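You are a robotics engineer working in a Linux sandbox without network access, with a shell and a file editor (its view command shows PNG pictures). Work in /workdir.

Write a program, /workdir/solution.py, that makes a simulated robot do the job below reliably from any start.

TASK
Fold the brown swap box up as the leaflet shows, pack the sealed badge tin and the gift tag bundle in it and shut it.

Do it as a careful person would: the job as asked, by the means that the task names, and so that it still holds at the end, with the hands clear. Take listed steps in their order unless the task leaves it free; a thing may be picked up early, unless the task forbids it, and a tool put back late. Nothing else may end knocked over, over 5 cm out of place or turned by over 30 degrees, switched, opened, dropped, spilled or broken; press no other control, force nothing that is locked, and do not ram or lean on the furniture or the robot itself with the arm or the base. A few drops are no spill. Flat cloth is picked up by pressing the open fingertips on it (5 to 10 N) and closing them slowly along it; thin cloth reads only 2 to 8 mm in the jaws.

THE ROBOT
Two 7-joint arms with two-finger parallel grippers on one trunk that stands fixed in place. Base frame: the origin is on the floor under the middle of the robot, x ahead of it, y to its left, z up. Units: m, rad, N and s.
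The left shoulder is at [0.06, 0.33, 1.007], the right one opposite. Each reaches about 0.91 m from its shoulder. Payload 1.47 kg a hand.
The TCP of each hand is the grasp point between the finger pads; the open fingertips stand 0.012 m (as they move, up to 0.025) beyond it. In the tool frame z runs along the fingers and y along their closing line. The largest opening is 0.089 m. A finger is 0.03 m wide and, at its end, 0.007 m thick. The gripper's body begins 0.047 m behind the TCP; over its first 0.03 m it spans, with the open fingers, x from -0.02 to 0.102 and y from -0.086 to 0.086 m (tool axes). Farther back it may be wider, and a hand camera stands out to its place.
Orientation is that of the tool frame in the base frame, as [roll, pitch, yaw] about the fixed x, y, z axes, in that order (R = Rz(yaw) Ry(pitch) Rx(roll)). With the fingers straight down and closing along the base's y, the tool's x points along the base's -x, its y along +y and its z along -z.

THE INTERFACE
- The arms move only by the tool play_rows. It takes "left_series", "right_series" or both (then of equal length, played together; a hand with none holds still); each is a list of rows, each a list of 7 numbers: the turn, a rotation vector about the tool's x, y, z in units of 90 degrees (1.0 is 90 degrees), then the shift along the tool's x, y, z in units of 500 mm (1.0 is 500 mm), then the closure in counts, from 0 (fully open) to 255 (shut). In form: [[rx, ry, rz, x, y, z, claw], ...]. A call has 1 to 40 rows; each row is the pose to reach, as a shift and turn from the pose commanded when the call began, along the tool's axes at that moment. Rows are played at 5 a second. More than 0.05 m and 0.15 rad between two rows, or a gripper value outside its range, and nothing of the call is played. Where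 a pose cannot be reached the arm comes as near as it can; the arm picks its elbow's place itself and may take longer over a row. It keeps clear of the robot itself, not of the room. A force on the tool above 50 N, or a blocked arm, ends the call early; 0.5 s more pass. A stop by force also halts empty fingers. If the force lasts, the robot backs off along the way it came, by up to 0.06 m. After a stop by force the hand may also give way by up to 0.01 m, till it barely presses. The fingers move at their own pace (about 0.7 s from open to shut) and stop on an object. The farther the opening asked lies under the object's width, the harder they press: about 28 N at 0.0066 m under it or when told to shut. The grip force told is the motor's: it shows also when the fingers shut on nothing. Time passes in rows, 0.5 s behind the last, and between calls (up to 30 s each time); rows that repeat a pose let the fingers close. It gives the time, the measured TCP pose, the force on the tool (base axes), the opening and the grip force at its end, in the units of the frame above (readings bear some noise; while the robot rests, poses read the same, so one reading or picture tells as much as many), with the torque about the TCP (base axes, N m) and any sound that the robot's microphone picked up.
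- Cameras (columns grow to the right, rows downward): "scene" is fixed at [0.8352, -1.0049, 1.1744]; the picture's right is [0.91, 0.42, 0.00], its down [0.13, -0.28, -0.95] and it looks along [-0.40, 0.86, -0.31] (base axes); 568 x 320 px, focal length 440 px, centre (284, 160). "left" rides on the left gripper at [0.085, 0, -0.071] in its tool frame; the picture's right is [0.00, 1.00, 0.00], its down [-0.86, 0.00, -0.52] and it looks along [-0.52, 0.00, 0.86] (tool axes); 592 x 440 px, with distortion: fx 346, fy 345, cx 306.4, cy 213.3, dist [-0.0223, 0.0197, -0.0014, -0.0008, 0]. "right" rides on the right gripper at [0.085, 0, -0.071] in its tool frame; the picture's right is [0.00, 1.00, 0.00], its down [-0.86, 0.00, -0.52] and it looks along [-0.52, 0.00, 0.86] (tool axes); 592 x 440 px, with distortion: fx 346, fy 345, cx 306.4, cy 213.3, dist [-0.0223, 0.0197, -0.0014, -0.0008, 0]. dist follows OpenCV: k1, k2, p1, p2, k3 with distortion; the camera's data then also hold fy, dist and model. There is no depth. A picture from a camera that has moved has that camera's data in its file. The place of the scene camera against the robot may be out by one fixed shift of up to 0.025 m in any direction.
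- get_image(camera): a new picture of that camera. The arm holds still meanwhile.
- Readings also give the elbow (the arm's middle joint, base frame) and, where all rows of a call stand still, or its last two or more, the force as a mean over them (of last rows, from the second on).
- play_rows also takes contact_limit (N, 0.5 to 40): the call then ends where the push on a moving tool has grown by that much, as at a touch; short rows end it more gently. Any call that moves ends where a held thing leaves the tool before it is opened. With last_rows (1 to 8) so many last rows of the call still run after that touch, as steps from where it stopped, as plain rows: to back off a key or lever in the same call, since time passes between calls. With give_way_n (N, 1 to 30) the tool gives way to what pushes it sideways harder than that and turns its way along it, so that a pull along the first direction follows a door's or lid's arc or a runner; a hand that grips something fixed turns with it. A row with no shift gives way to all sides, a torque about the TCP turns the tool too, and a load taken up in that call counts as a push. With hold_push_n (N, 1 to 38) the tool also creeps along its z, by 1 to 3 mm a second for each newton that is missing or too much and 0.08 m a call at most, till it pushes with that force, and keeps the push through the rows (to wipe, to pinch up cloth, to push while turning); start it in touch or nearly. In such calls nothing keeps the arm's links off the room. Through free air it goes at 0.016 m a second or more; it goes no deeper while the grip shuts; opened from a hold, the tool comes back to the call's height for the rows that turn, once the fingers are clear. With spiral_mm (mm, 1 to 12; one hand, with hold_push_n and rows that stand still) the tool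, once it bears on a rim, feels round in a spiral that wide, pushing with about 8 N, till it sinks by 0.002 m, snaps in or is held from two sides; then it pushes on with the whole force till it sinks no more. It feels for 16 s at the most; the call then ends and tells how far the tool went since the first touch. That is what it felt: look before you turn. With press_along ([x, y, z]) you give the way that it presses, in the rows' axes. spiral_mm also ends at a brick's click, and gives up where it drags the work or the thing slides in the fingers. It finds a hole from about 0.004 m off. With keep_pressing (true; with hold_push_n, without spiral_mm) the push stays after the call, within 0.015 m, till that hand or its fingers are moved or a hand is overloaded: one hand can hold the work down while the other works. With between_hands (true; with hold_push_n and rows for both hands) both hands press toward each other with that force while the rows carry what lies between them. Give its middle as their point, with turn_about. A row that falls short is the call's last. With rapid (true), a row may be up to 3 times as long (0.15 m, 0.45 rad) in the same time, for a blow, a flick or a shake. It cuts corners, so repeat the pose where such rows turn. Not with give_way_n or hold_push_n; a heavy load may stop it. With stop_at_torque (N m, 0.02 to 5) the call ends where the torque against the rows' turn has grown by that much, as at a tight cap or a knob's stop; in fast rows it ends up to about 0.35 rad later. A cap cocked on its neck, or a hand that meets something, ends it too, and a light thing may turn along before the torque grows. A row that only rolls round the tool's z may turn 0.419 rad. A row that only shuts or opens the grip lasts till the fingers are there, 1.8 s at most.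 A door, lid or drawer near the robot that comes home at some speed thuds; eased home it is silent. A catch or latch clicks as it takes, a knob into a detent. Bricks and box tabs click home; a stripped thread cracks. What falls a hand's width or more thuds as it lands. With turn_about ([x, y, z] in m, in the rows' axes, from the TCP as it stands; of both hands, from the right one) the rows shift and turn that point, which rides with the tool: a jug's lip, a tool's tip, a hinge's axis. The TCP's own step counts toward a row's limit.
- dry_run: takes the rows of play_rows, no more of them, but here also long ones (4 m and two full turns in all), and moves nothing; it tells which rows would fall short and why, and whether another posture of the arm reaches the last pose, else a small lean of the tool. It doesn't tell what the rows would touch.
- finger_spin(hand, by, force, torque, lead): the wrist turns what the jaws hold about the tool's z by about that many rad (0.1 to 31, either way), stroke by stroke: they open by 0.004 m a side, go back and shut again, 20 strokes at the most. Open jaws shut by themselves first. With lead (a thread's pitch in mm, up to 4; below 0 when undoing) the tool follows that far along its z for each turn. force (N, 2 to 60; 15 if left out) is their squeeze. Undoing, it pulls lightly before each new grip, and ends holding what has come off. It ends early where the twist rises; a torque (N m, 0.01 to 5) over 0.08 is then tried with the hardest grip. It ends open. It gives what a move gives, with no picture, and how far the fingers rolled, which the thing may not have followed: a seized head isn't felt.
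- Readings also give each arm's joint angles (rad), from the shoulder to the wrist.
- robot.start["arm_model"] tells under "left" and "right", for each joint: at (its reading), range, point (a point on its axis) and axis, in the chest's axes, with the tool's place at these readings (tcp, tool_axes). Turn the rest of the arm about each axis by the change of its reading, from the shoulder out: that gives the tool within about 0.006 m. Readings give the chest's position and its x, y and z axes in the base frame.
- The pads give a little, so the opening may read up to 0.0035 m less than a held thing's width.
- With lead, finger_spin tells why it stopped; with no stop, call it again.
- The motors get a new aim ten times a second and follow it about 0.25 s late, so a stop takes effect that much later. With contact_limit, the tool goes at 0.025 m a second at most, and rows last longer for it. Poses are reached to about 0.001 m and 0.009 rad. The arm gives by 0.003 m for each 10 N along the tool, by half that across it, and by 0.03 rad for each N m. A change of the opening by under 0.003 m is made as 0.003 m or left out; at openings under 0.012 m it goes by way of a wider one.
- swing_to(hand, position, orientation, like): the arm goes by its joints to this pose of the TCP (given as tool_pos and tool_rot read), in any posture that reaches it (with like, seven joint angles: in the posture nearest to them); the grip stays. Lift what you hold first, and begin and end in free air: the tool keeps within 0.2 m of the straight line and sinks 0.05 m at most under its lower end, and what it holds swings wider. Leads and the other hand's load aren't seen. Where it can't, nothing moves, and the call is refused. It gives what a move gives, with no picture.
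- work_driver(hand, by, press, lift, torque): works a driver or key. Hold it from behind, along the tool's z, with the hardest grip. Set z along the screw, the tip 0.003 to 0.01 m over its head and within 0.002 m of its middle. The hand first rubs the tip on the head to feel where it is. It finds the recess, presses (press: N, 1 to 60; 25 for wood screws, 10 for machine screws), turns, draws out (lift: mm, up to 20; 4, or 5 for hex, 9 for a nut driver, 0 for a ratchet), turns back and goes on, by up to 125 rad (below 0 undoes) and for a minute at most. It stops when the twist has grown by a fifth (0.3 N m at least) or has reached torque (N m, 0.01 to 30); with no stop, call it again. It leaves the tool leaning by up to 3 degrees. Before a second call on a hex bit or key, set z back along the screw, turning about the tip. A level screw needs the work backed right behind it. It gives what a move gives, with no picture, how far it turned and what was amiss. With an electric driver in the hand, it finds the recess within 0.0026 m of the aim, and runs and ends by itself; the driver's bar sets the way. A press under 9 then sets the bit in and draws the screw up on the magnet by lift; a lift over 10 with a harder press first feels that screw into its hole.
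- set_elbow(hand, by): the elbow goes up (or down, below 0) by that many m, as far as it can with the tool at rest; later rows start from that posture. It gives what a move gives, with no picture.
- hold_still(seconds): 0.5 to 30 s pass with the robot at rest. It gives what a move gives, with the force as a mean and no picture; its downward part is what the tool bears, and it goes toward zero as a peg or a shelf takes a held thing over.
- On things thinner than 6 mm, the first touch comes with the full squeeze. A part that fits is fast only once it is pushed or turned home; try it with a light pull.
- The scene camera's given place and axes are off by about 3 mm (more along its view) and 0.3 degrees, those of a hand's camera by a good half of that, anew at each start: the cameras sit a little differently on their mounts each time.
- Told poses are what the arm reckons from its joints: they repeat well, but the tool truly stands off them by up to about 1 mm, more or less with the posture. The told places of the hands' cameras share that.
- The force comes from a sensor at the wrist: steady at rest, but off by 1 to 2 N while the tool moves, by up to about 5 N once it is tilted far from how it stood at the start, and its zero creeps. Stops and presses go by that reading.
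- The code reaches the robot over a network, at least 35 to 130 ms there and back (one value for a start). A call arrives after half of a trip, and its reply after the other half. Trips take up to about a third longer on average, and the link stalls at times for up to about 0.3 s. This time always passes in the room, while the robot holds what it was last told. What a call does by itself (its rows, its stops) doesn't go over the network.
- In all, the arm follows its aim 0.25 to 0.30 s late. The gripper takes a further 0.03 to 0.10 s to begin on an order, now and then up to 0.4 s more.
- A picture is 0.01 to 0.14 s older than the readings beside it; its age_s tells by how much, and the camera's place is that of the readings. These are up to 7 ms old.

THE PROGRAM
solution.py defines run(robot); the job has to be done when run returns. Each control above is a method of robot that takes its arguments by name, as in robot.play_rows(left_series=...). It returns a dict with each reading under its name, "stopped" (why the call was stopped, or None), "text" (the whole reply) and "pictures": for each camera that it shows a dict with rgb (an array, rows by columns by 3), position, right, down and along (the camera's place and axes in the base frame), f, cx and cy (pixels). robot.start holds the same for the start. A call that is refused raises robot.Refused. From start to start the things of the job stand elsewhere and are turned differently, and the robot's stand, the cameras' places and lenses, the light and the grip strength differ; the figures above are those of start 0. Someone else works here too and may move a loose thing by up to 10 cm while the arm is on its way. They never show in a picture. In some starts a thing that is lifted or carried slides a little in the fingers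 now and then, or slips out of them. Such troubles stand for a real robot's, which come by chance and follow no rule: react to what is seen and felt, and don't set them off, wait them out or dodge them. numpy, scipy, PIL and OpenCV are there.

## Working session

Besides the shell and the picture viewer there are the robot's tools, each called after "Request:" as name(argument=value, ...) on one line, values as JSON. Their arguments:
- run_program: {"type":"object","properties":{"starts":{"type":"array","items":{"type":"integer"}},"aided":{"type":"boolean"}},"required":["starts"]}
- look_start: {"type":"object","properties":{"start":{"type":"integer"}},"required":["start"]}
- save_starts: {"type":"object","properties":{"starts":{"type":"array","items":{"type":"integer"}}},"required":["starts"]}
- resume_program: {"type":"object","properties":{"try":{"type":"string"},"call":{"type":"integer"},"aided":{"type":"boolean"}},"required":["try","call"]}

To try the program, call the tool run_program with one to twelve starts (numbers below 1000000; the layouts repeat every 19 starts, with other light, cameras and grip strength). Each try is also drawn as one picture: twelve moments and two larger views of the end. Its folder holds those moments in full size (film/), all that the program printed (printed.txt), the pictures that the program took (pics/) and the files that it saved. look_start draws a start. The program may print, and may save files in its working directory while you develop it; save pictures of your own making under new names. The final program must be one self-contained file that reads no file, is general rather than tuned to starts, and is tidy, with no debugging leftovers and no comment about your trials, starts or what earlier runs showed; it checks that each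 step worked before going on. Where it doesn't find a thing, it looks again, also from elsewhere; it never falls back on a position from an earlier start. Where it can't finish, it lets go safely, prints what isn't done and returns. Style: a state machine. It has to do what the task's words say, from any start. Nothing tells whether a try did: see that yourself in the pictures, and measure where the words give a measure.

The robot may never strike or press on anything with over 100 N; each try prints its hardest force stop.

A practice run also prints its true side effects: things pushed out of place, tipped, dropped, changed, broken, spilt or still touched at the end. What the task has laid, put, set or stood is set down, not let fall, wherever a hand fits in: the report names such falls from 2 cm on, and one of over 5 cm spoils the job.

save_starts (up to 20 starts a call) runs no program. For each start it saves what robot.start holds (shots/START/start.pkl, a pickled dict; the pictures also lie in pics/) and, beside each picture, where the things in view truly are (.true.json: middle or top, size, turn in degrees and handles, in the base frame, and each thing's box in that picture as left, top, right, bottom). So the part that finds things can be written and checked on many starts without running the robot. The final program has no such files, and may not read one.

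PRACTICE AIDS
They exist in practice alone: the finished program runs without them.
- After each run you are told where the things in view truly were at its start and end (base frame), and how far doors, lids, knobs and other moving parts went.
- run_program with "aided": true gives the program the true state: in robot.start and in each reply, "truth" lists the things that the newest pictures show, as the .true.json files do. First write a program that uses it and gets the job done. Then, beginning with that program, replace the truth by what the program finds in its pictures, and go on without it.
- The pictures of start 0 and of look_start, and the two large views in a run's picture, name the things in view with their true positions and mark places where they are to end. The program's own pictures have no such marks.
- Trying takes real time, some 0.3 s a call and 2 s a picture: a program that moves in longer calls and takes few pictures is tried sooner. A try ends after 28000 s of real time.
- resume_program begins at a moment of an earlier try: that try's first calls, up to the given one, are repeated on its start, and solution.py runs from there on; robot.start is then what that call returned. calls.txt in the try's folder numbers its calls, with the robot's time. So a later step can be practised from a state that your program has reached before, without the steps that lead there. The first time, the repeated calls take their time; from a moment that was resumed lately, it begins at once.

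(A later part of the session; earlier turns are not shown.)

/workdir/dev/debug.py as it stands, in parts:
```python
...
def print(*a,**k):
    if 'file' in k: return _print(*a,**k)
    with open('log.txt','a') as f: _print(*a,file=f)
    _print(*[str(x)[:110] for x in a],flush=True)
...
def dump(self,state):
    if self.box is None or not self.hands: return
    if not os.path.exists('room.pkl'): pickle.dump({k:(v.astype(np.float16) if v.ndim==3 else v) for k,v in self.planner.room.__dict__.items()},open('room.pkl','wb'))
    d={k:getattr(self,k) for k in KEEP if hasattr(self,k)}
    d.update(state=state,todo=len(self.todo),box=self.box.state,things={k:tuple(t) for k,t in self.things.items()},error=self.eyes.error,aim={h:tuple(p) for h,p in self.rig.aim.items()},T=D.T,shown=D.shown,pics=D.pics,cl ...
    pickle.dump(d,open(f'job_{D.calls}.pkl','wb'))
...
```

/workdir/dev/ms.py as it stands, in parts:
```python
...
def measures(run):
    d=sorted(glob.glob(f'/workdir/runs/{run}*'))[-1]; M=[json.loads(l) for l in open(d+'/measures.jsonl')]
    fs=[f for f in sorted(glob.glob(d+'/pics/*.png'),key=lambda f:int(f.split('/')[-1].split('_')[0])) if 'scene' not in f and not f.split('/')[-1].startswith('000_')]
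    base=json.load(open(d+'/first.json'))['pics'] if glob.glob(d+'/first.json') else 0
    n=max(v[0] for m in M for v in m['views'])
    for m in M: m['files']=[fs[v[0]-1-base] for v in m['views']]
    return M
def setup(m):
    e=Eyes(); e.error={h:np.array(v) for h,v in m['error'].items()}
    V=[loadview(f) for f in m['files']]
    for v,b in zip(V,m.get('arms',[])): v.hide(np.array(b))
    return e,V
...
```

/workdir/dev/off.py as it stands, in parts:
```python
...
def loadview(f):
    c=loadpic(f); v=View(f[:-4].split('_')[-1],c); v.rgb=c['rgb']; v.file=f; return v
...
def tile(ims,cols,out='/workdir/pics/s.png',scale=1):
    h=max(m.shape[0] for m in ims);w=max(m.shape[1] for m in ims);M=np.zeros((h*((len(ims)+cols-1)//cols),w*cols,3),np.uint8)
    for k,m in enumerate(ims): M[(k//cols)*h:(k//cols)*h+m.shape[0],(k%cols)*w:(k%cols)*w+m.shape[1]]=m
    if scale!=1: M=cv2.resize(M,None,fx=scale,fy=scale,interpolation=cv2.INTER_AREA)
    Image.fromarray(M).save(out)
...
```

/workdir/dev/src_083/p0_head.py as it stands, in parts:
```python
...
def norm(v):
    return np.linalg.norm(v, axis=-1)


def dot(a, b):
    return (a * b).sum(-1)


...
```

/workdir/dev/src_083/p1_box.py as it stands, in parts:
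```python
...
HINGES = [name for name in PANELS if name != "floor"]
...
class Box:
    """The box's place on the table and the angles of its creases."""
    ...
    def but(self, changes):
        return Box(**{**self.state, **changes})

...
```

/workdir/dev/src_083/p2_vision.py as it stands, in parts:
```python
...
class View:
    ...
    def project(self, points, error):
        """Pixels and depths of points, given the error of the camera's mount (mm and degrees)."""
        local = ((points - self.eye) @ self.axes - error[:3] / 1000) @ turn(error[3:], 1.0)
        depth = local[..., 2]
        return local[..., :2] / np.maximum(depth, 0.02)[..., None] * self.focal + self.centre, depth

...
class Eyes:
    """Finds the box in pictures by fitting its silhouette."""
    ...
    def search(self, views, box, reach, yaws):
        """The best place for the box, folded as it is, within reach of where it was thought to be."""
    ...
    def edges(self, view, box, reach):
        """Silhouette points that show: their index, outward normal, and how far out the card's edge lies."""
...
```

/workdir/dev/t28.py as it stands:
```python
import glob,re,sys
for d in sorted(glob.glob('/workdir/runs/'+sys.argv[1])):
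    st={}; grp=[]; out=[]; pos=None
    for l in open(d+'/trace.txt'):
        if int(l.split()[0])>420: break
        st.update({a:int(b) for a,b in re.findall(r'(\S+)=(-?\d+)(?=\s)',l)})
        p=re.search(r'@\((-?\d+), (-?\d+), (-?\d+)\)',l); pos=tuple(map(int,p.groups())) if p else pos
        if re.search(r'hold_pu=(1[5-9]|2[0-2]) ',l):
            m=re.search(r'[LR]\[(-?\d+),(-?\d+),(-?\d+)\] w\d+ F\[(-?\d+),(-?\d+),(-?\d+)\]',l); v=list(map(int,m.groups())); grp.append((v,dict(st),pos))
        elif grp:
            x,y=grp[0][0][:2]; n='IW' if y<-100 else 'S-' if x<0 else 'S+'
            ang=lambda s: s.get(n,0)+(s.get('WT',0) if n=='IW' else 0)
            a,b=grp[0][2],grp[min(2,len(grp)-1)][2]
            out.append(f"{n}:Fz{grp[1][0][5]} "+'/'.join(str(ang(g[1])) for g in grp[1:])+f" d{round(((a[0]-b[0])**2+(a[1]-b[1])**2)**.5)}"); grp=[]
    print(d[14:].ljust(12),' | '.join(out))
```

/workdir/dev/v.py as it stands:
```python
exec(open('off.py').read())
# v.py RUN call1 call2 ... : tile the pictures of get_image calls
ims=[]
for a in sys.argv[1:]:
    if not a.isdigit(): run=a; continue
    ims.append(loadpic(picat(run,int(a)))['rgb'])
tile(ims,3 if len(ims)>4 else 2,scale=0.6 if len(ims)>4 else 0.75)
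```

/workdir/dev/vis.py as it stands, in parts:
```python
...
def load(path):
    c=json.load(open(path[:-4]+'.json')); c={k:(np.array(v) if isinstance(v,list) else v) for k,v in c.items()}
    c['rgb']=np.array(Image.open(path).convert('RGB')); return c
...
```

```bash
cd /workdir/dev; python3 v.py 084_start47 82 88 2>&1 | tail -3; grep -h "press 10" ../runs/079_*/log.txt ../runs/084_*/log.txt | grep "S-" | cut -c1-90 | head -30; sed -n '/^25[0-2] /p' ../runs/084_start37/trace.txt; grep -n "^24[0-9] \|^25[0-9] " ../runs/084_start39/trace.txt | head -3
```

```text
[288]     press 10 dz -3.4 Fz 7 S-=92 S+=92 FW=-0 off(-1,-2,1)
[334]     press 10 dz -3.3 Fz 7 S-=92 S+=92 FW=-0 off(-2,-0,0)
[362]     press 10 dz -2.9 Fz 7 S-=92 S+=92 FW=-0
[391]     press 10 dz -3.6 Fz 6 S-=92 S+=92 FE-=70 FW=-0
[419]     press 10 dz -2.7 Fz 7 S-=92 S+=92 FW=-0 off(-2,-1,0)
[252]     press 10 dz -2.8 Fz 8 S-=92 S+=92 FE-=88 FE+=88
[393]     press 10 dz -3.0 Fz 8 S-=92 S+=92 FE-=88 FE+=88
[437]     press 10 dz -2.2 Fz 7 S-=92 S+=92
[252]     press 10 dz -7.2 Fz 6 S-=92 S+=91 FE-=88 FE+=87 off(-3,3,1)
[266]     press 10 dz -7.3 Fz 7 S-=92 S+=91 FE-=88 FE+=87 off(-2,3,0)
[280]     press 10 dz -8.3 Fz 5 S-=90 S+=90 FE-=86 FE+=87 off(-2,4,0)
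[294]     press 10 dz -8.1 Fz 6 S-=92 S+=92 FE-=88 FE+=88 off(-3,4,1)
[308]     press 10 dz -7.9 Fz 5 S-=92 S+=92 FE-=88 FE+=88 off(-3,4,1)
[322]     press 10 dz -7.1 Fz 6 S-=92 S+=92 FE-=88 FE+=88 off(-2,3,0)
[337]     press 10 dz -8.6 Fz 6 S-=92 S+=92 FE-=88 FE+=88 BE-=84 off(-3,5,1)
[351]     press 10 dz -7.7 Fz 6 S-=92 S+=92 FE-=88 FE+=88 BE-=86 off(-2,3,1)
[231]     press 10 dz -2.5 Fz 8 S-=92 S+=92 FE-=88 FE+=88
250 play  L[5,87,63] w89 F[0,0,0]  
251 play  L[-2,77,37] w63 F[-1,1,4] S-=86 S+=81 BE-=87 BE+=85 
252 play hold_pu=10 keep_pr=True L[-3,76,28] w66 F[-1,0,6] S-=92 S+=91 FE-=88 FE+=87 FW=40 
207:240 swin  R[-28,-612,294] w50 F[-1,1,0]  
208:241 play  R[-28,-612,305] w88 F[-1,1,0]  
209:242 play  L[-30,29,121] w0 F[0,0,0]  
```

View /workdir/pics/s.png

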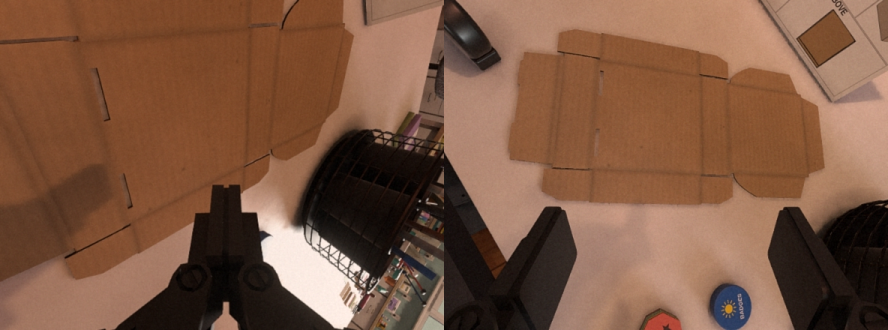

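```bash
cd /workdir/dev; cat off.py | head -40; cat v.py; cat > t30.py <<'P'
import sys,glob,json,numpy as np,cv2
from PIL import Image
def wb(f):
    rgb=np.asarray(Image.open(f).convert('RGB'),np.float32)
    log=np.log(cv2.GaussianBlur(rgb,(0,0),0.7)+4)
    light,red,yellow=log[...,1],-np.diff(log)[...,0],-np.diff(log)[...,1]
    white=(light>np.percentile(light,98)-0.5)&(yellow<0.36)&(red<0.48)&(red>0.1)
    return [white.sum()]+[np.median(c[white]) if white.any() else np.nan for c in (light,red,yellow)]
for run in sorted(sum([glob.glob('../runs/'+a) for a in sys.argv[1:]],[])):
    for h in ('left','right'):
        fs=sorted(glob.glob(run+f'/pics/*_{h}.png'))
        if not fs: continue
        A=np.array([wb(f) for f in fs]); m=np.nanmedian(A,0)
        out=[(fs[i].split('/')[-1][:-4],int(A[i,0]),*np.round(A[i,1:]-m[1:],2).tolist()) for i in range(len(fs)) if not (abs(A[i,2]-m[2])<0.06 and abs(A[i,3]-m[3])<0.06)]
        print(run[8:],h[0],len(fs),np.round(m[1:],2),'sd',np.round(1.5*np.nanmedian(abs(A-m),0)[1:],3),'first',np.round(A[1,1:]-m[1:],2),len(out),out[:3])
P
python3 t30.py '084_*' '079_*'
```

```text
import sys,glob,json,time,pickle
from PIL import Image
SRC='/workdir/dev/src/'
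exec(''.join(open(f).read() for f in sorted(glob.glob(SRC+'p*.py'))))
NAME={'left side':'side-','right side':'side+','left front ear':'front ear-','right front ear':'front ear+','left back ear':'back ear-','right back ear':'back ear+','front wall':'front','wall top':'rim','inner wall':'inner','back wall':'back','lid':'lid','left lid wing':'wing-','right lid wing':'wing+','lid flap':'flap'}
def loadpic(f):
    c=json.load(open(f[:-4]+'.json')); c['rgb']=np.array(Image.open(f).convert('RGB')); return c
def loadview(f):
    c=loadpic(f); v=View(f[:-4].split('_')[-1],c); v.rgb=c['rgb']; v.file=f; return v
def runpics(run,start=False):
    d=sorted(glob.glob(f'/workdir/runs/{run}'))[-1]
    return [f for f in sorted(glob.glob(d+'/pics/*.png')) if 'scene' not in f and (start or '000_' not in f)]
def truebox(T):
    b=T['brown swap box']; c=np.array(b['centre']); a=np.radians(b['yaw'])
    loc={'left side':(-76.5,0),'right side':(76.5,0),'front wall':(0,-76.5),'back wall':(0,76.5)}
    A=[(0,0)];B=[c[:2]]
    for n,l in loc.items():
        if 'brown swap box '+n in T: A.append(l);B.append(T['brown swap box '+n]['pivot'][:2])
    A=np.array(A)/1000;B=np.array(B); ma=A.mean(0);mb=B.mean(0)
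    if len(A)>=4:
        a0=A-ma;b0=B-mb; a2=np.arctan2((a0[:,0]*b0[:,1]-a0[:,1]*b0[:,0]).sum(),(a0*b0).sum()); a+=0.5*((a2-a+np.pi)%(2*np.pi)-np.pi)
    o=mb-turn(Z,np.degrees(a))[:2,:2]@ma
    return Box(o[0],o[1],np.degrees(a),**{v:T['brown swap box '+k]['now'] for k,v in NAME.items() if 'brown swap box '+k in T})
def overlay(eyes,v,box,reach=3,z=2):
    im=np.clip(np.exp(v.log)-4,0,255).astype(np.uint8); im[v.hidden]=im[v.hidden]//2+np.array([0,0,70],np.uint8)
    im=cv2.resize(im,None,fx=z,fy=z,interpolation=cv2.INTER_CUBIC)
    i,n,o=eyes.edges(v,box,reach); p=eyes.pixels(v,box.cloud())[i]
    for a,b in zip(p,o): cv2.circle(im,tuple(np.round((a+0.5)*z-0.5).astype(int).tolist()),1,(0,255,0) if abs(b)<1.5 else (255,0,0),-1)
    return im
def tile(ims,cols,out='/workdir/pics/s.png',scale=1):
    h=max(m.shape[0] for m in ims);w=max(m.shape[1] for m in ims);M=np.zeros((h*((len(ims)+cols-1)//cols),w*cols,3),np.uint8)
    for k,m in enumerate(ims): M[(k//cols)*h:(k//cols)*h+m.shape[0],(k%cols)*w:(k%cols)*w+m.shape[1]]=m
    if scale!=1: M=cv2.resize(M,None,fx=scale,fy=scale,interpolation=cv2.INTER_AREA)
    Image.fromarray(M).save(out)
def mapimg(room,box=None,z=3):
    im=np.zeros(room.table.shape+(3,),np.uint8); im[room.table]=90
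    h=room.height; c=cv2.applyColorMap(np.clip(h/0.4*255,0,255).astype(np.uint8),cv2.COLORMAP_JET)[...,::-1]; im[h>0]=c[h>0]
    im=cv2.resize(im,None,fx=z,fy=z,interpolation=cv2.INTER_NEAREST)
    px=lambda P: np.round((((np.atleast_2d(P)-room.CORNER)/room.CELL+0.5)*z)[:,1::-1]).astype(np.int32)
    for b,col in (box or []):
exec(open('off.py').read())
# v.py RUN call1 call2 ... : tile the pictures of get_image calls
ims=[]
for a in sys.argv[1:]:
    if not a.isdigit(): run=a; continue
    ims.append(loadpic(picat(run,int(a)))['rgb'])
tile(ims,3 if len(ims)>4 else 2,scale=0.6 if len(ims)>4 else 0.75)
079_start19 l 33 [4.97 0.28 0.19] sd [0.034 0.002 0.003] first [ 0.04 -0.   -0.  ] 0 []
079_start19 r 43 [4.84 0.28 0.2 ] sd [0.058 0.008 0.012] first [ 0.05 -0.   -0.  ] 0 []
079_start21 l 45 [4.94 0.28 0.21] sd [0.043 0.007 0.005] first [ 0.03 -0.   -0.01] 0 []
079_start21 r 52 [5.03 0.3  0.23] sd [0.054 0.009 0.01 ] first [ 0.13 -0.02 -0.02] 0 []
079_start26 l 45 [4.87 0.29 0.17] sd [0.06  0.003 0.003] first [ 0.04  0.   -0.  ] 0 []
079_start26 r 44 [4.78 0.32 0.19] sd [0.065 0.004 0.004] first [ 0.04 -0.01 -0.  ] 0 []
079_start27 l 39 [4.82 0.3  0.22] sd [0.033 0.003 0.004] first [-0.01 -0.   -0.  ] 0 []
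079_start27 r 42 [5.06 0.29 0.21] sd [0.049 0.003 0.004] first [ 0.07 -0.01 -0.02] 0 []
079_start29 l 41 [5.12 0.32 0.21] sd [0.056 0.006 0.005] first [ 0.04 -0.01 -0.01] 0 []
079_start29 r 45 [5.05 0.28 0.18] sd [0.052 0.006 0.012] first [ 0.12 -0.02 -0.02] 0 []
079_start30 l 47 [4.99 0.34 0.22] sd [0.053 0.005 0.006] first [-0. -0.  0.] 0 []
079_start30 r 46 [5.07 0.29 0.21] sd [0.051 0.009 0.007] first [ 0.07 -0.02 -0.02] 0 []
079_start32 l 53 [4.86 0.36 0.26] sd [0.065 0.009 0.008] first [-0.05 -0.   -0.  ] 0 []
079_start32 r 44 [4.78 0.3  0.21] sd [0.048 0.007 0.011] first [ 0.13 -0.   -0.  ] 0 []
079_start33 l 43 [4.94 0.33 0.22] sd [0.052 0.007 0.007] first [-0.04 -0.01 -0.01] 0 []
079_start33 r 45 [4.91 0.31 0.19] sd [0.055 0.009 0.012] first [ 0.03 -0.01 -0.01] 0 []
084_start37 l 32 [5.01 0.31 0.2 ] sd [0.07  0.003 0.026] first [-0.04 -0.02 -0.03] 1 [('175_left', 40812, 0.02, -0.03, -0.06)]
084_start37 r 27 [4.99 0.29 0.17] sd [0.032 0.01  0.018] first [-0.07 -0.02 -0.03] 0 []
084_start38 l 37 [4.86 0.32 0.21] sd [0.037 0.005 0.008] first [ 0.08 -0.01 -0.02] 0 []
084_start38 r 44 [4.76 0.3  0.21] sd [0.053 0.006 0.009] first [ 0.16 -0.02 -0.02] 0 []
084_start39 l 42 [5.06 0.29 0.2 ] sd [0.053 0.005 0.007] first [-0.04 -0.02 -0.03] 1 [('032_left', 140367, 0.08, -0.03, -0.06)]
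084_start39 r 44 [5.08 0.25 0.15] sd [0.046 0.008 0.02 ] first [ 0.07 -0.02 -0.03] 0 []
084_start42 l 46 [5.04 0.31 0.2 ] sd [0.044 0.004 0.007] first [0.01 0.01 0.01] 0 []
084_start42 r 49 [5.02 0.31 0.24] sd [0.057 0.007 0.01 ] first [ 0.08 -0.    0.  ] 0 []
084_start44 l 44 [4.96 0.36 0.24] sd [0.062 0.005 0.005] first [ 0.04 -0.01 -0.  ] 1 [('053_left', 33814, -0.45, -0.05, -0.08)]
084_start44 r 44 [4.89 0.28 0.2 ] sd [0.04  0.004 0.004] first [-0.01 -0.01 -0.01] 0 []
084_start47 l 22 [4.91 0.33 0.23] sd [0.083 0.012 0.009] first [0.02 0.02 0.  ] 8 [('105_left', 3280, 0.18, -0.13, -0.09), ('117_left', 3288, 0.16, -0.14, -0.09), ('129_left', 3200, 0.2, -0.14, -0.09)]
084_start47 r 18 [4.91 0.26 0.17] sd [0.038 0.003 0.007] first [ 0.08 -0.    0.  ] 0 []
084_start54 l 54 [5.11 0.26 0.2 ] sd [0.062 0.008 0.011] first [ 0.15 -0.    0.01] 0 []
084_start54 r 59 [5.06 0.24 0.16] sd [0.049 0.009 0.014] first [ 0.08 -0.01 -0.  ] 0 []
084_start55 l 48 [4.91 0.3  0.21] sd [0.062 0.003 0.005] first [ 0.05 -0.   -0.  ] 0 []
084_start55 r 48 [4.9  0.29 0.19] sd [0.041 0.004 0.005] first [-0.   -0.01 -0.01] 0 []
```

```bash
cd /workdir; head -39 runs/084_start37/log.txt | cut -c1-150; head -1 runs/084_start37/measures.jsonl | python3 -c "
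import sys,json; d=json.loads(sys.stdin.read()); print({h:[round(x,2) for x in e] for h,e in d['error'].items()})"; cat dev/ms.py; for r in runs/079_* runs/084_*; do python3 - $r <<'P'
import sys,re,numpy as np
E=np.array([[float(x) for x in m] for m in re.findall(r'see \S+ m=(\S+) err\((\S+),(\S+),(\S+)\)',open(sys.argv[1]+'/log.txt').read())])
print(sys.argv[1][5:],len(E),'m',np.round(np.percentile(E[:,0],[10,50]),2),'mean',np.round(E[:,1:].mean(0),1),'p90',np.round(np.percentile(abs(E[:,1:]),90,axis=0),1))
P
done
```

```text
[14] survey m=0.99 (0.536,0.010,329) [-0.9  0.8]
[14]   transfer tags right tilt 0 cost 6.0 [0.432 0.193] 242 -> [ 0.635 -0.325] 240 (0s)
[18]     sight ([-1.0, -2.0], 0, 1)
[23]     sight ([0.0, 1.0], 0, 2)
[28]     done
[35]   see r9+l10 m=0.97 err(-0.9,1.4,0.2)
[35]   drag (0.536,0.011,329) -> (0.540,-0.035,-14)
[56]   see l11+r12 m=0.89 err(-1.0,3.0,0.1)
[56] == fold the left side up  t=120 tags err(-1,4) tilt 0
[61]     r down [-1, 0, 0] off(-1,3,0)
[64]   see l14 m=1.00 err(-1.0,3.1,-0.3)
[68]     l touch [0, 0, 0] off(-1,3,-0)
[76]     edge S-=25 off(-14,1,3)
[80]   see l15 m=0.99 err(-2.3,2.4,-0.2)
[85]     l sweep [-5, 1, 9] S-=141 FE-=-12 BE-=-12 off(-2,2,-0)
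[86]     l return [0, 0, -1] S-=71 FE-=-0 BE-=-0 off(-2,2,-0)
[97]   see l16+r17 m=0.80 err(-2.0,3.8,-0.1) S- 74/71
[97] == fold the right side up  t=199 tags err(-2,7) tilt 0 tin err(-1,4) tilt 0
[103]     l down [0, 0, 1] off(-2,4,0)
[106]   see r19 m=0.97 err(-0.8,0.1,0.1)
[118]     edge S+=27 off(1,2,1)
[122]   see r20 m=0.98 err(-0.7,0.4,-0.2)
[127]     r sweep [3, -3, 10] S+=139 FE+=-8 BE+=-8
[128]     r return [0, 0, 0] S+=71 FE+=-1 BE+=-1
[139]   see l21+r22 m=0.84 err(-1.8,3.5,0.1) S+ 70/71
[139] == fold the front ears in  t=282 tags err(-2,6) tilt 0 tin err(-1,4) tilt 0
[145]     l down [0, 0, 1] off(-2,3,0)
[148]   see r24 m=0.97 err(-0.7,0.2,-0.4)
[153]     r sweep [0, 0, 0] S-=63 FE-=82
[159]     r sweep [0, 1, 0] S+=62 FE+=82
[171]   see l25+r26 m=0.82 err(-1.9,3.7,-0.1) FE- 80/82 FE+ 78/82
[171] == fold the back ears in  t=356 tags err(-2,7) tilt 0 tin err(-1,4) tilt 0
[176]     r down [0, 0, 1] off(-2,4,-0)
[179]   see l28 m=1.00 err(-3.4,3.8,-0.5)
[184]     l sweep [0, 0, 0] BE-=77 off(-4,4,-0)
[185]     l leave [0, 0, 0] off(-4,3,-0)
[190]     l sweep [0, 0, 0] BE+=76 off(-4,3,0)
[191]     l leave [0, 0, 0] off(-4,3,0)
[202]   see l29+r30 m=0.77 err(-1.6,3.5,0.6) BE- 80/77 BE+ 83/76
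{'left': [-2.8, 0.22, -4.22, 0.08, 0.29, -0.11], 'right': [0.86, -0.18, 1.71, -0.06, -0.1, -0.03]}
# offline access to the measure() calls of a run
exec(open('/workdir/dev/off.py').read())
def measures(run):
    d=sorted(glob.glob(f'/workdir/runs/{run}*'))[-1]; M=[json.loads(l) for l in open(d+'/measures.jsonl')]
    fs=[f for f in sorted(glob.glob(d+'/pics/*.png'),key=lambda f:int(f.split('/')[-1].split('_')[0])) if 'scene' not in f and not f.split('/')[-1].startswith('000_')]
    base=json.load(open(d+'/first.json'))['pics'] if glob.glob(d+'/first.json') else 0
    n=max(v[0] for m in M for v in m['views'])
    for m in M: m['files']=[fs[v[0]-1-base] for v in m['views']]
    return M
def setup(m):
    e=Eyes(); e.error={h:np.array(v) for h,v in m['error'].items()}
    V=[loadview(f) for f in m['files']]
    for v,b in zip(V,m.get('arms',[])): v.hide(np.array(b))
    return e,V
if __name__=='__main__':
    M={m['call']:m for m in measures(sys.argv[1])}; ims=[]
    for c in sys.argv[2:]:
        m=M[int(c.rstrip('t'))]; e,V=setup(m); print(m['files'])
        for v in V: ims.append(overlay(e,v,Box(**m['truth' if c.endswith('t') else 'got']),z=1))
    tile(ims,min(3,len(ims)) if len(ims)!=4 else 2)
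079_start19 38 m [0.96 0.99] mean [-1.7 -3.3  0.3] p90 [2.5 4.5 0.5]
079_start21 42 m [0.97 0.99] mean [-1.1  0.3  0.3] p90 [1.7 1.4 0.5]
079_start26 37 m [0.95 0.98] mean [-0.  -0.7 -0.3] p90 [1.  1.2 0.5]
079_start27 35 m [0.95 0.99] mean [-1.7  0.8 -0.1] p90 [2.6 1.3 0.4]
079_start29 36 m [0.94 0.99] mean [1.1 0.2 0.1] p90 [1.8 0.9 0.3]
079_start30 39 m [0.95 0.99] mean [-1.7  0.3  0.1] p90 [2.3 1.2 0.4]
079_start32 43 m [0.81 0.97] mean [ 0.2 -0.7  0.1] p90 [1.4 2.6 0.4]
079_start33 37 m [0.95 0.97] mean [-1.8  0.9  0. ] p90 [2.6 1.8 0.4]
084_start37 22 m [0.82 0.92] mean [-1.4  2.5  0.1] p90 [2.  3.7 0.5]
084_start38 35 m [0.9  0.99] mean [-0.9 -0.4 -0.1] p90 [1.7 1.1 0.3]
084_start39 37 m [0.92 0.98] mean [-2.1 -0.5 -0.1] p90 [3.2 1.7 0.5]
084_start42 39 m [0.97 0.99] mean [ 0.5 -0.3  0.1] p90 [1.5 0.9 0.4]
084_start44 37 m [0.93 0.97] mean [ 1.4  1.1 -0.2] p90 [1.9 2.2 0.4]
084_start47 10 m [0.97 0.98] mean [ 0.3 -1.   0.3] p90 [0.4 1.  0.3]
084_start54 47 m [0.79 0.97] mean [ 1.3 -0.8  0. ] p90 [2.4 1.9 0.3]
084_start55 39 m [0.97 0.99] mean [-2.3  0.2 -0.1] p90 [3.2 1.3 0.3]
```

```bash
cd /workdir/dev; nproc; free -g | head -2; ls -d ../runs/07[289]_* ../runs/084_* | wc -l; cat > t31.py <<'P'
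# store per-view normal equations of every measure of a run
exec(open('/workdir/dev/ms.py').read().split("if __name__")[0])
from multiprocessing import Pool
import os
def lin(views,box,names,err0):
    eyes=Eyes(); n=len(names)
    sigma=np.array([{'x':.012,'y':.012,'yaw':4}.get(k,6) for k in names]+[2,2,3,.25,.25,.25]*len(views),float)
    prior=np.concatenate([[box[k] for k in names]]+[err0[v.hand] for v in views]); value=prior.copy()
    def outline(values,found):
        cloud=box.but(dict(zip(names,values))).cloud()
        return np.concatenate([dot(v.project(cloud[i],e)[0],nm) for v,e,(i,nm,_) in zip(views,values[n:].reshape(-1,6),found)])
    for reach in (8,5,3,3):
        guess=box.but(dict(zip(names,value))); found=[]
        for v,e in zip(views,value[n:].reshape(-1,6)):
            eyes.error[v.hand]=e; found.append(eyes.edges(v,guess,reach))
        miss=np.concatenate([f[2] for f in found]); here=outline(value,found)
        J=np.column_stack([(outline(value+d,found)-here)*100 for d in np.diag(sigma/100)]); step=np.zeros(len(value))
        for _ in range(6):
            left=np.nan_to_num(miss-J@step,nan=1e3); w=0.4/(1+(left/(reach/3))**2)**2
            H=J.T@(J*w[:,None]); g=J.T@(w*np.nan_to_num(miss))
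            step=np.linalg.solve(H+np.eye(len(value)),g+(prior-value)/sigma)
        at=value; value=value+step*sigma
    H=H/np.outer(sigma,sigma); g=g/sigma
    return dict(H=H,g=g,at=at,names=names,hands=[v.hand for v in views],box=box.state,axes=[v.axes for v in views],eye=[v.eye for v in views],match=np.clip(2-np.abs(left)/1.5,0,1).sum()/max(len(left),60))
def one(run):
    try:
        M=measures(run); d=f'/workdir/runs/{run}'
        fs=[f for f in sorted(glob.glob(d+'/pics/*.png'),key=lambda f:int(f.split('/')[-1].split('_')[0])) if 'scene' not in f and not f.split('/')[-1].startswith('000_')]
        err0={h:np.array(v) for h,v in M[0]['error'].items()}
        m=re.search(r'survey m=\S+ \((\S+),(\S+),(\S+)\)',open(d+'/log.txt').read())
        out=[lin([loadview(f) for f in fs[:6]],Box(*map(float,m.groups())),['x','y','yaw'],err0)]; out[0]['old']=err0
        for m in M:
            if not m['truth']: continue
            try: e,V=setup(m)
            except Trouble: continue
            b=Box(**m['got']); t=Box(**m['truth'])
            if norm(b.origin-t.origin)>0.012: continue
            names=['x','y','yaw']+[k for k in HINGES if (k in m['creases'] or b[k]>8) and k not in m['fixed']]
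            r=lin(V,b,names,err0); r.update(truth=m['truth'],got=m['got'],prior=m['prior'],call=m['call']); out.append(r)
        pickle.dump(out,open(f'/workdir/dev/lin/{run}.pkl','wb')); return run,len(out)
    except Exception as e: return run,repr(e)
os.makedirs('lin',exist_ok=True)
if __name__=='__main__':
    runs=[r.split('/')[-1] for a in sys.argv[1:] for r in sorted(glob.glob('../runs/'+a))]
    with Pool(os.cpu_count()) as p: print(p.map(one,runs,1))
P
time OMP_NUM_THREADS=1 OPENBLAS_NUM_THREADS=1 python3 t31.py '079_*' '084_*' '078_*'
```

```text
2
               total        used        free      shared  buff/cache   available
Mem:               3           0           2           0           0           3
33
[('079_start19', 37), ('079_start21', 43), ('079_start26', 38), ('079_start27', 36), ('079_start29', 37), ('079_start30', 40), ('079_start32', 44), ('079_start33', 38), ('084_start37', 23), ('084_start38', 36), ('084_start39', 38), ('084_start42', 40), ('084_start44', 38), ('084_start47', 11), ('084_start54', 48), ('084_start55', 40), ('078_start1', 37), ('078_start11', 44), ('078_start12', 36), ('078_start14', 42), ('078_start15', 38), ('078_start18', 37), ('078_start3', 38), ('078_start5', 39), ('078_start7', 1291)]
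real	3m21.207s
user	3m44.530s
sys	0m5.977s
```

```bash
cd /workdir/dev; cat > t32.py <<'P'
import pickle,glob,numpy as np,sys
R={f[4:-4]:pickle.load(open(f,'rb'))[:45] for f in sorted(glob.glob('lin/*.pkl'))}
wrap=lambda a:(a+180)%360-180
def sim(L,mount,own,running,scale=1,survey=True):
    m=np.zeros(12); P=np.diag(np.tile(mount,2)**2.); out=[]
    for k,r in enumerate(L):
        n=len(r['names']); V=len(r['hands'])
        # unknowns: box change(n), mount(12), own(6V); view error = mount+own
        A=np.zeros((n+6*V,n+12+6*V)); A[:n,:n]=np.eye(n)
        for i,h in enumerate(r['hands']):
            j=n+6*(h=='right'); A[n+6*i:n+6*i+6,j:j+6]=np.eye(6); A[n+6*i:n+6*i+6,n+12+6*i:n+18+6*i]=np.eye(6)
        at=r['at'].copy(); b0=at[:n].copy(); at[:n]=0
        H=scale*A.T@r['H']@A; g=scale*A.T@(r['g']+r['H']@at)
        I=np.zeros_like(H); I[:n,:n]=np.diag(1/np.array([.012,.012,4]+[6]*(n-3))**2); I[n:n+12,n:n+12]=np.linalg.inv(P)
        I[n+12:,n+12:]=np.diag(1/np.tile(own,V)**2)
        mu=np.r_[np.zeros(n),m,np.zeros(6*V)]
        C=np.linalg.inv(H+I); x=C@(g+I@mu)
        if (k==0 and survey) or (running and r['match']>0.85 and V>=running): m=x[n:n+12]; P=C[n:n+12,n:n+12]
        if k==0 and not running: P=np.eye(12)*1e-8
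        if k: t=r['truth']; b=b0+x[:n]; out.append([(b[0]-t['x'])*1000,(b[1]-t['y'])*1000,wrap(b[2]-t['yaw'])])
    return np.array(out),m
def report(name,E):
    bias=np.vstack(list(E.values())).mean(0); A=np.vstack(list(E.values())); d=np.hypot(*A[:,:2].T); d2=np.hypot(*(A-bias)[:,:2].T)
    worst=sorted(((round(float(np.percentile(np.hypot(*e[:,:2].T),90)),1),k[4:]) for k,e in E.items()),reverse=True)[:3]
    print(f'{name:46} bias {np.round(bias,1)} rms {np.sqrt((d**2).mean()):.2f} p95 {np.percentile(d,95):.1f} | unbiased rms {np.sqrt((d2**2).mean()):.2f} p95 {np.percentile(d2,95):.1f} max {d2.max():.1f} yaw {A[:,2].std():.2f}',worst)
if __name__=='__main__':
    report('as run',{k:np.array([[(r['got']['x']-r['truth']['x'])*1000,(r['got']['y']-r['truth']['y'])*1000,wrap(r['got']['yaw']-r['truth']['yaw'])] for r in L[1:]]) for k,L in R.items()})
    v=lambda a,b,c:np.array([a,a,b,c,c,c],float)
    for mount,own,run in [(v(2,3,.25),v(.01,.01,.001),0),(v(.01,.01,.001),v(.01,.01,.001),0),(v(2,3,.25),v(.5,.5,.05),0),(v(2,3,.25),v(1,1,.1),0),(v(2,3,.25),v(.3,.3,.03),2),(v(2,3,.25),v(.5,.5,.05),2),(v(2,3,.25),v(1,1,.1),2),(v(2,3,.25),v(1,1,.1),1),(v(1.5,2,.17),v(1,1,.1),2),(v(1.5,2,.17),v(1.5,1.5,.1),2),(v(1.5,2,.17),v(1,1,.2),2),(v(1.5,2,.17),v(.7,2,.05),2)]:
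        report(f'{mount[[0,2,3]]} {own[[0,2,3]]} {run}',{k:sim(L,mount,own,run)[0] for k,L in R.items()})
P
python3 t32.py
```

```text
as run                                         bias [-0.6 -0.   0. ] rms 1.95 p95 3.3 | unbiased rms 1.85 p95 3.1 max 7.2 yaw 0.27 [(4.8, 'start19'), (4.2, 'start37'), (3.5, 'start54')]
[2.   3.   0.25] [0.01  0.01  0.001] 0         bias [-0.5 -0.1  0. ] rms 1.96 p95 3.3 | unbiased rms 1.88 p95 3.1 max 6.2 yaw 0.28 [(5.0, 'start1'), (4.0, 'start19'), (3.7, 'start54')]
[0.01  0.01  0.001] [0.01  0.01  0.001] 0      bias [-0.3  0.4 -0. ] rms 2.34 p95 3.9 | unbiased rms 2.28 p95 3.9 max 8.0 yaw 0.32 [(4.6, 'start55'), (4.1, 'start32'), (4.0, 'start18')]
[2.   3.   0.25] [0.5  0.5  0.05] 0            bias [-0.5 -0.  -0. ] rms 1.88 p95 3.1 | unbiased rms 1.80 p95 2.9 max 6.0 yaw 0.26 [(5.0, 'start1'), (3.9, 'start19'), (3.3, 'start55')]
[2.   3.   0.25] [1.  1.  0.1] 0               bias [-0.5 -0.  -0. ] rms 1.81 p95 3.0 | unbiased rms 1.74 p95 2.8 max 5.7 yaw 0.26 [(4.8, 'start1'), (3.4, 'start55'), (3.4, 'start19')]
[2.   3.   0.25] [0.3  0.3  0.03] 2            bias [-0.7 -0.1  0. ] rms 1.78 p95 3.1 | unbiased rms 1.66 p95 2.7 max 5.6 yaw 0.27 [(3.6, 'start19'), (3.5, 'start55'), (3.3, 'start1')]
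[2.   3.   0.25] [0.5  0.5  0.05] 2            bias [-0.6 -0.1 -0. ] rms 1.74 p95 3.0 | unbiased rms 1.61 p95 2.7 max 5.0 yaw 0.27 [(3.5, 'start55'), (3.4, 'start19'), (3.2, 'start1')]
[2.   3.   0.25] [1.  1.  0.1] 2               bias [-0.6 -0.2 -0. ] rms 1.69 p95 2.8 | unbiased rms 1.57 p95 2.6 max 5.3 yaw 0.27 [(3.4, 'start55'), (2.9, 'start39'), (2.9, 'start19')]
[2.   3.   0.25] [1.  1.  0.1] 1               bias [-0.6 -0.2 -0. ] rms 1.70 p95 2.8 | unbiased rms 1.58 p95 2.6 max 5.4 yaw 0.27 [(3.4, 'start55'), (2.9, 'start39'), (2.9, 'start19')]
[1.5  2.   0.17] [1.  1.  0.1] 2               bias [-0.6 -0.1 -0. ] rms 1.65 p95 2.7 | unbiased rms 1.55 p95 2.6 max 5.4 yaw 0.27 [(3.4, 'start55'), (2.9, 'start39'), (2.9, 'start1')]
[1.5  2.   0.17] [1.5 1.5 0.1] 2               bias [-0.5 -0.1 -0. ] rms 1.63 p95 2.6 | unbiased rms 1.55 p95 2.6 max 5.5 yaw 0.27 [(3.3, 'start55'), (3.0, 'start1'), (2.8, 'start39')]
[1.5  2.   0.17] [1.  1.  0.2] 2               bias [-0.6 -0.2 -0. ] rms 1.74 p95 2.8 | unbiased rms 1.63 p95 2.7 max 5.8 yaw 0.27 [(3.4, 'start55'), (3.2, 'start1'), (3.0, 'start39')]
[1.5  2.   0.17] [0.7  2.   0.05] 2            bias [-0.6 -0.1 -0. ] rms 1.74 p95 3.1 | unbiased rms 1.64 p95 2.7 max 4.8 yaw 0.27 [(3.6, 'start1'), (3.4, 'start55'), (3.3, 'start19')]
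```

```bash
cd /workdir/runs; for s in 39 54 42; do echo "--- $s"; c=$(grep "passed its limit" 084_start$s/trace.txt 084_start$s/log.txt | grep -o "\[[0-9]*\]" | head -1 | tr -d '[]'); awk -v c=$c '$1>=c-9 && $1<=c+1' 084_start$s/trace.txt | cut -c1-150; done; echo; echo '--- 38'; grep -A16 "== roll" 084_start38/log.txt | head -24 | cut -c1-140
```

```text
--- 39
271 play  l[1,72,27] w66 F[0,0,10] R[46,-141,39] w42 F[-2,0,0]  
272 play  l[0,72,27] w66 F[0,0,9] R[46,-64,33] w30 F[-1,1,3] FW=88 WT=55 IW=69 stopped in row 26 (right hand): the held
273 play  l[0,72,27] w66 F[0,1,10] R[46,-64,31] w30 F[-2,1,3] WT=57 
274 play  l[0,72,27] w66 F[0,1,9] R[47,-71,18] w14 F[0,2,0] FW=90 IW=113 stopped in row 4 (right hand): the held 
275 play  l[1,72,27] w66 F[0,0,9] R[47,-71,18] w14 F[0,4,1]  
276 play  L[-2,72,59] w64 F[0,0,0] r[48,-71,18] w14 F[-1,1,2] S-=88 S+=88 BE-=80 BE+=78 
277 play  L[-53,-77,58] w0 F[0,0,0] r[47,-71,18] w14 F[0,1,2]  
278 play  L[-52,-77,51] w0 F[-3,1,7] r[47,-71,18] w14 F[0,1,2]  
279 play hold_pu=28 keep_pr=True L[-52,-77,49] w0 F[-11,4,27] r[47,-72,17] w13 F[2,-1,-1] WT=73 IW=99 
280 play  l[-51,-76,50] w0 F[0,1,3] R[47,-73,17] w9 F[0,1,0] IW=108 stopped in row 3 (left hand): the force 
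281 play  L[-66,-52,93] w0 F[0,0,0] r[47,-74,17] w9 F[-1,0,0]  
--- 54
386 play  L[-48,-70,26] w16 F[2,-4,11] r[-3,72,26] w67 F[0,0,10] IW=136 
387 play  l[-49,-70,25] w16 F[1,-3,10] R[0,72,59] w64 F[0,0,0] BE-=78 BE+=80 
388 play  l[-49,-70,25] w16 F[1,-3,10] R[53,-77,58] w0 F[0,0,0]  
389 play  l[-49,-70,25] w16 F[0,-3,9] R[52,-77,52] w0 F[5,2,11] WT=23 
390 play hold_pu=28 keep_pr=True l[-49,-71,24] w16 F[-2,-3,8] R[53,-77,51] w0 F[10,5,27] WT=25 IW=134 
391 play  L[-49,-72,23] w14 F[-3,-2,7] r[52,-77,51] w0 F[10,5,26] WT=32 IW=132 
392 play  L[-45,-71,18] w16 F[0,-1,0] r[52,-77,51] w0 F[9,4,28] S-=90 S+=90 WT=34 IW=130 
393 play  L[-45,-73,17] w10 F[-1,-4,0] r[52,-75,50] w0 F[8,6,27] WT=52 IW=124 
394 play  L[-44,-72,18] w14 F[0,-4,1] r[52,-74,48] w0 F[7,6,27] S-=88 S+=88 WT=71 IW=105 
395 play  L[-45,-73,18] w10 F[0,-1,0] r[51,-74,49] w0 F[2,0,3] IW=108 stopped in row 3 (right hand): the force
396 play  L[-46,-73,19] w32 F[0,0,1] r[51,-76,50] w0 F[2,-1,4] FW=89 WT=57 IW=100 @(498, -187, 180) 
--- 42
13 swin  R[-134,98,267] w89 F[0,0,0]  
15 swin  R[161,-96,128] w89 F[0,0,0]  
16 play  R[161,-96,126] w85 F[0,0,0]  
17 play  R[163,-105,89] w85 F[0,0,0]  
19 play  R[163,-106,37] w85 F[0,0,0]  
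20 play contact=6 R[163,-106,17] w86 F[0,1,4]  
21 play  R[162,-110,13] w39 F[-1,0,3]  stopped in row 1 (right hand): the force
22 play  R[162,-109,16] w61 F[0,-1,2]  

--- 38
[225] == roll the inner wall in  t=463 tin err(-11,1) tilt 0
[230]     l down [-1, 0, 4] S-=89 S+=88 BE-=90 BE+=93
[231]     press 10 dz -2.5 Fz 8 S-=92 S+=92 FE-=88 FE+=88
[233]   see r35 m=1.00 err(0.3,-0.4,0.2) FE- 81/88
[238]     r raise [0, -2, 0] FW=90 IW=32
[239]     r bend [-2, -4, 17] BE-=93 BE+=96 WT=56 IW=44 off(-1,-2,-0)
[240]     r leave [0, 0, 0] FW=51 WT=26 IW=34 off(-1,-2,-0)
[244]   see r36 m=0.99 err(-0.2,0.3,-0.1) FE- 81/90 FW 52/51
[249]     r roll [0, 0, 4] FW=90 WT=56 IW=67
[250]     r pinch [1, 0, 4] WT=59 IW=108
[252]     l over [0, 0, 0] S-=88 S+=88 BE-=80 BE+=79
[254]     press 28 dz 0.2 Fz 28 WT=76 IW=94
[256]     r loose [-1, -3, 1] off(-6,2,-0)
[257]     r tight [-1, -2, 1] off(-6,2,-0)
[258]     r loose [-1, -4, 2] off(-6,2,-0)
[259]     r tight [2, -1, 0] off(-6,2,-0)
[260]     r loose [0, -3, 2] off(-6,2,-0)
--
[279] == roll the inner wall in  t=567 tin err(-11,1) tilt 0
[284]     l down [-1, 0, 4] S-=90 BE-=90 BE+=90 FW=50 WT=42 IW=62
[285]     press 10 dz -3.4 Fz 8 S+=92
[287]   see r40 m=1.00 err(-0.4,-0.3,0.0) FE- 78/88 FE+ 79/88 WT 33/42
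[292]     r roll [-1, -2, 1] BE-=93 BE+=93 FW=88 WT=53 IW=76
[293]    !! stopped in row 4 (right hand): the held thing left the tool; the commanded pose is now the measured one
```

```bash
cd /workdir/dev; python3 t28.py '084_*'; grep -B7 -A12 "missed the tags" ../runs/084_start54/log.txt | cut -c1-140;  grep -B6 -A14 "left the tool" ../runs/084_start55/log.txt | tail -22 | cut -c1-140
```

```text
084_start37  S-:Fz12 0/28/53/53 d11 | S+:Fz0 2/40/48/60 d2 | IW:Fz11 0/35/48/71 d4
084_start38  S-:Fz12 0/25/53/53 d14 | S+:Fz0 2/41/49/61 d3 | IW:Fz7 0/37/45/78 d2
084_start39  S-:Fz13 0/26/52/52 d13 | S+:Fz0 2/40/48/62 d2 | IW:Fz13 0/36/50/74 d4
084_start42  S-:Fz0 4/40/52/62 d2 | S+:Fz11 0/24/57/51 d13 | IW:Fz12 0/37/46/79 d5
084_start44  S-:Fz0 4/43/50/63 d2 | S+:Fz11 0/27/54/54 d11 | IW:Fz10 0/37/48/79 d4
084_start47  
084_start54  S-:Fz0 4/40/50/61 d6 | S+:Fz10 0/37/42/57 d2 | IW:Fz4 0/40/48/78 d0 | IW:Fz5 79 d0
084_start55  S-:Fz12 0/31/48/56 d11 | S+:Fz1 2/41/51/61 d2 | IW:Fz9 0/38/48/78 d2
[116]     edge S+=25 off(2,-5,-1)
[120]   see r19 m=0.97 err(1.4,-4.7,0.0)
[125]     r sweep [5, -3, 12] S+=142 FE+=-13 BE+=-13 off(1,-5,-0)
[126]     r return [1, 0, -1] S+=72 FE+=-2 BE+=-2 off(1,-5,-0)
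[137]   see l20+r21 m=0.93 err(0.8,-2.0,0.2) S+ 74/72
[137]   transfer tags right tilt 0 cost 5.1 [ 0.618 -0.181] 268 -> [ 0.285 -0.525] 270 (0s)
[141]     sight ([0.0, 1.0], 0, 1)
Trying to fold the front ears in: the fingers missed the tags
[144] == recover off(1,-2,0)
[153]   see r23+l24 m=0.88 err(0.9,-1.8,0.3)
[153]   slide (0.496,-0.306,236) -> (0.480,-0.305,194)
[161]     pinch 2.7 
[171]   see r26+l27 m=0.75 err(3.0,-1.0,-0.3)
[171] == fold the front ears in  t=361
[171]     cost 9 2l:sweep{reach: 3, room: 3}
[177]     r down [1, 1, 0] off(3,-1,-0)
[180]   see l29 m=0.99 err(-0.8,-1.2,-0.3)
[185]     l sweep [0, 0, 0] S-=59 FE-=86
[191]     l sweep [0, 0, 0] S+=66 FE+=82
[203]   see l30+r31 m=0.71 err(-0.1,-0.6,-0.2) FE- 87/86 FE+ 80/82
[512]     l twist [2, 4, 2] FL=51 off(-4,-0,-1)
[513]     l leave [0, 0, 0] FL=48 off(-4,0,-1)
[524]   see r72+l73 m=0.98 err(-2.6,0.1,-0.1) BE+ 98/86 LID 1/0 W- 107/90 FL 48/48
[524] == pack the tags  t=1052
[524]   transfer tags right tilt 0 cost 0.1 [ 0.66  -0.274] 179 -> [0.435 0.125] 194 (0s)
[529]     sight ([0.0, 0.0], 0, 0)
[533]    !! stopped in row 8 (right hand): the held thing left the tool; the commanded pose is now the measured one
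Trying to pack the tags: stopped in row 8 (right hand): the held thing left the tool; the commanded pose is now the measured one
[533] == recover off(-3,-0,-0)
[543]   see r75+l76 m=0.98 err(-2.3,0.0,-0.1) BE+ 97/86 W- 108/90
[543] == pack the tags  t=1085 tags err(-30,51) tilt 0
[546]   transfer tags right tilt 0 cost 0.1 [ 0.638 -0.235] 0 -> [0.435 0.124] 14 (0s)
[550]     sight ([0.0, 0.0], 1, 0)
[555]     sight ([1.0, 1.0], 0, 0)
[560]     done
[567]   see r80+l81 m=0.98 err(-3.2,0.2,-0.2) BE+ 96/86 W- 110/90
[567] == pack the tin  t=1127
[567]   transfer tin left tilt 58 cost 17.1 [0.862 0.016] 226 -> [ 0.585 -0.075] 210 (1s)
[571]     sight ([-2.0, 4.0], 0, 1)
[571]     cost 8 0l:carry{reach: 3, room: 3}
[576]     sight ([1.0, -0.0], 0, 17)
[580]     done
```

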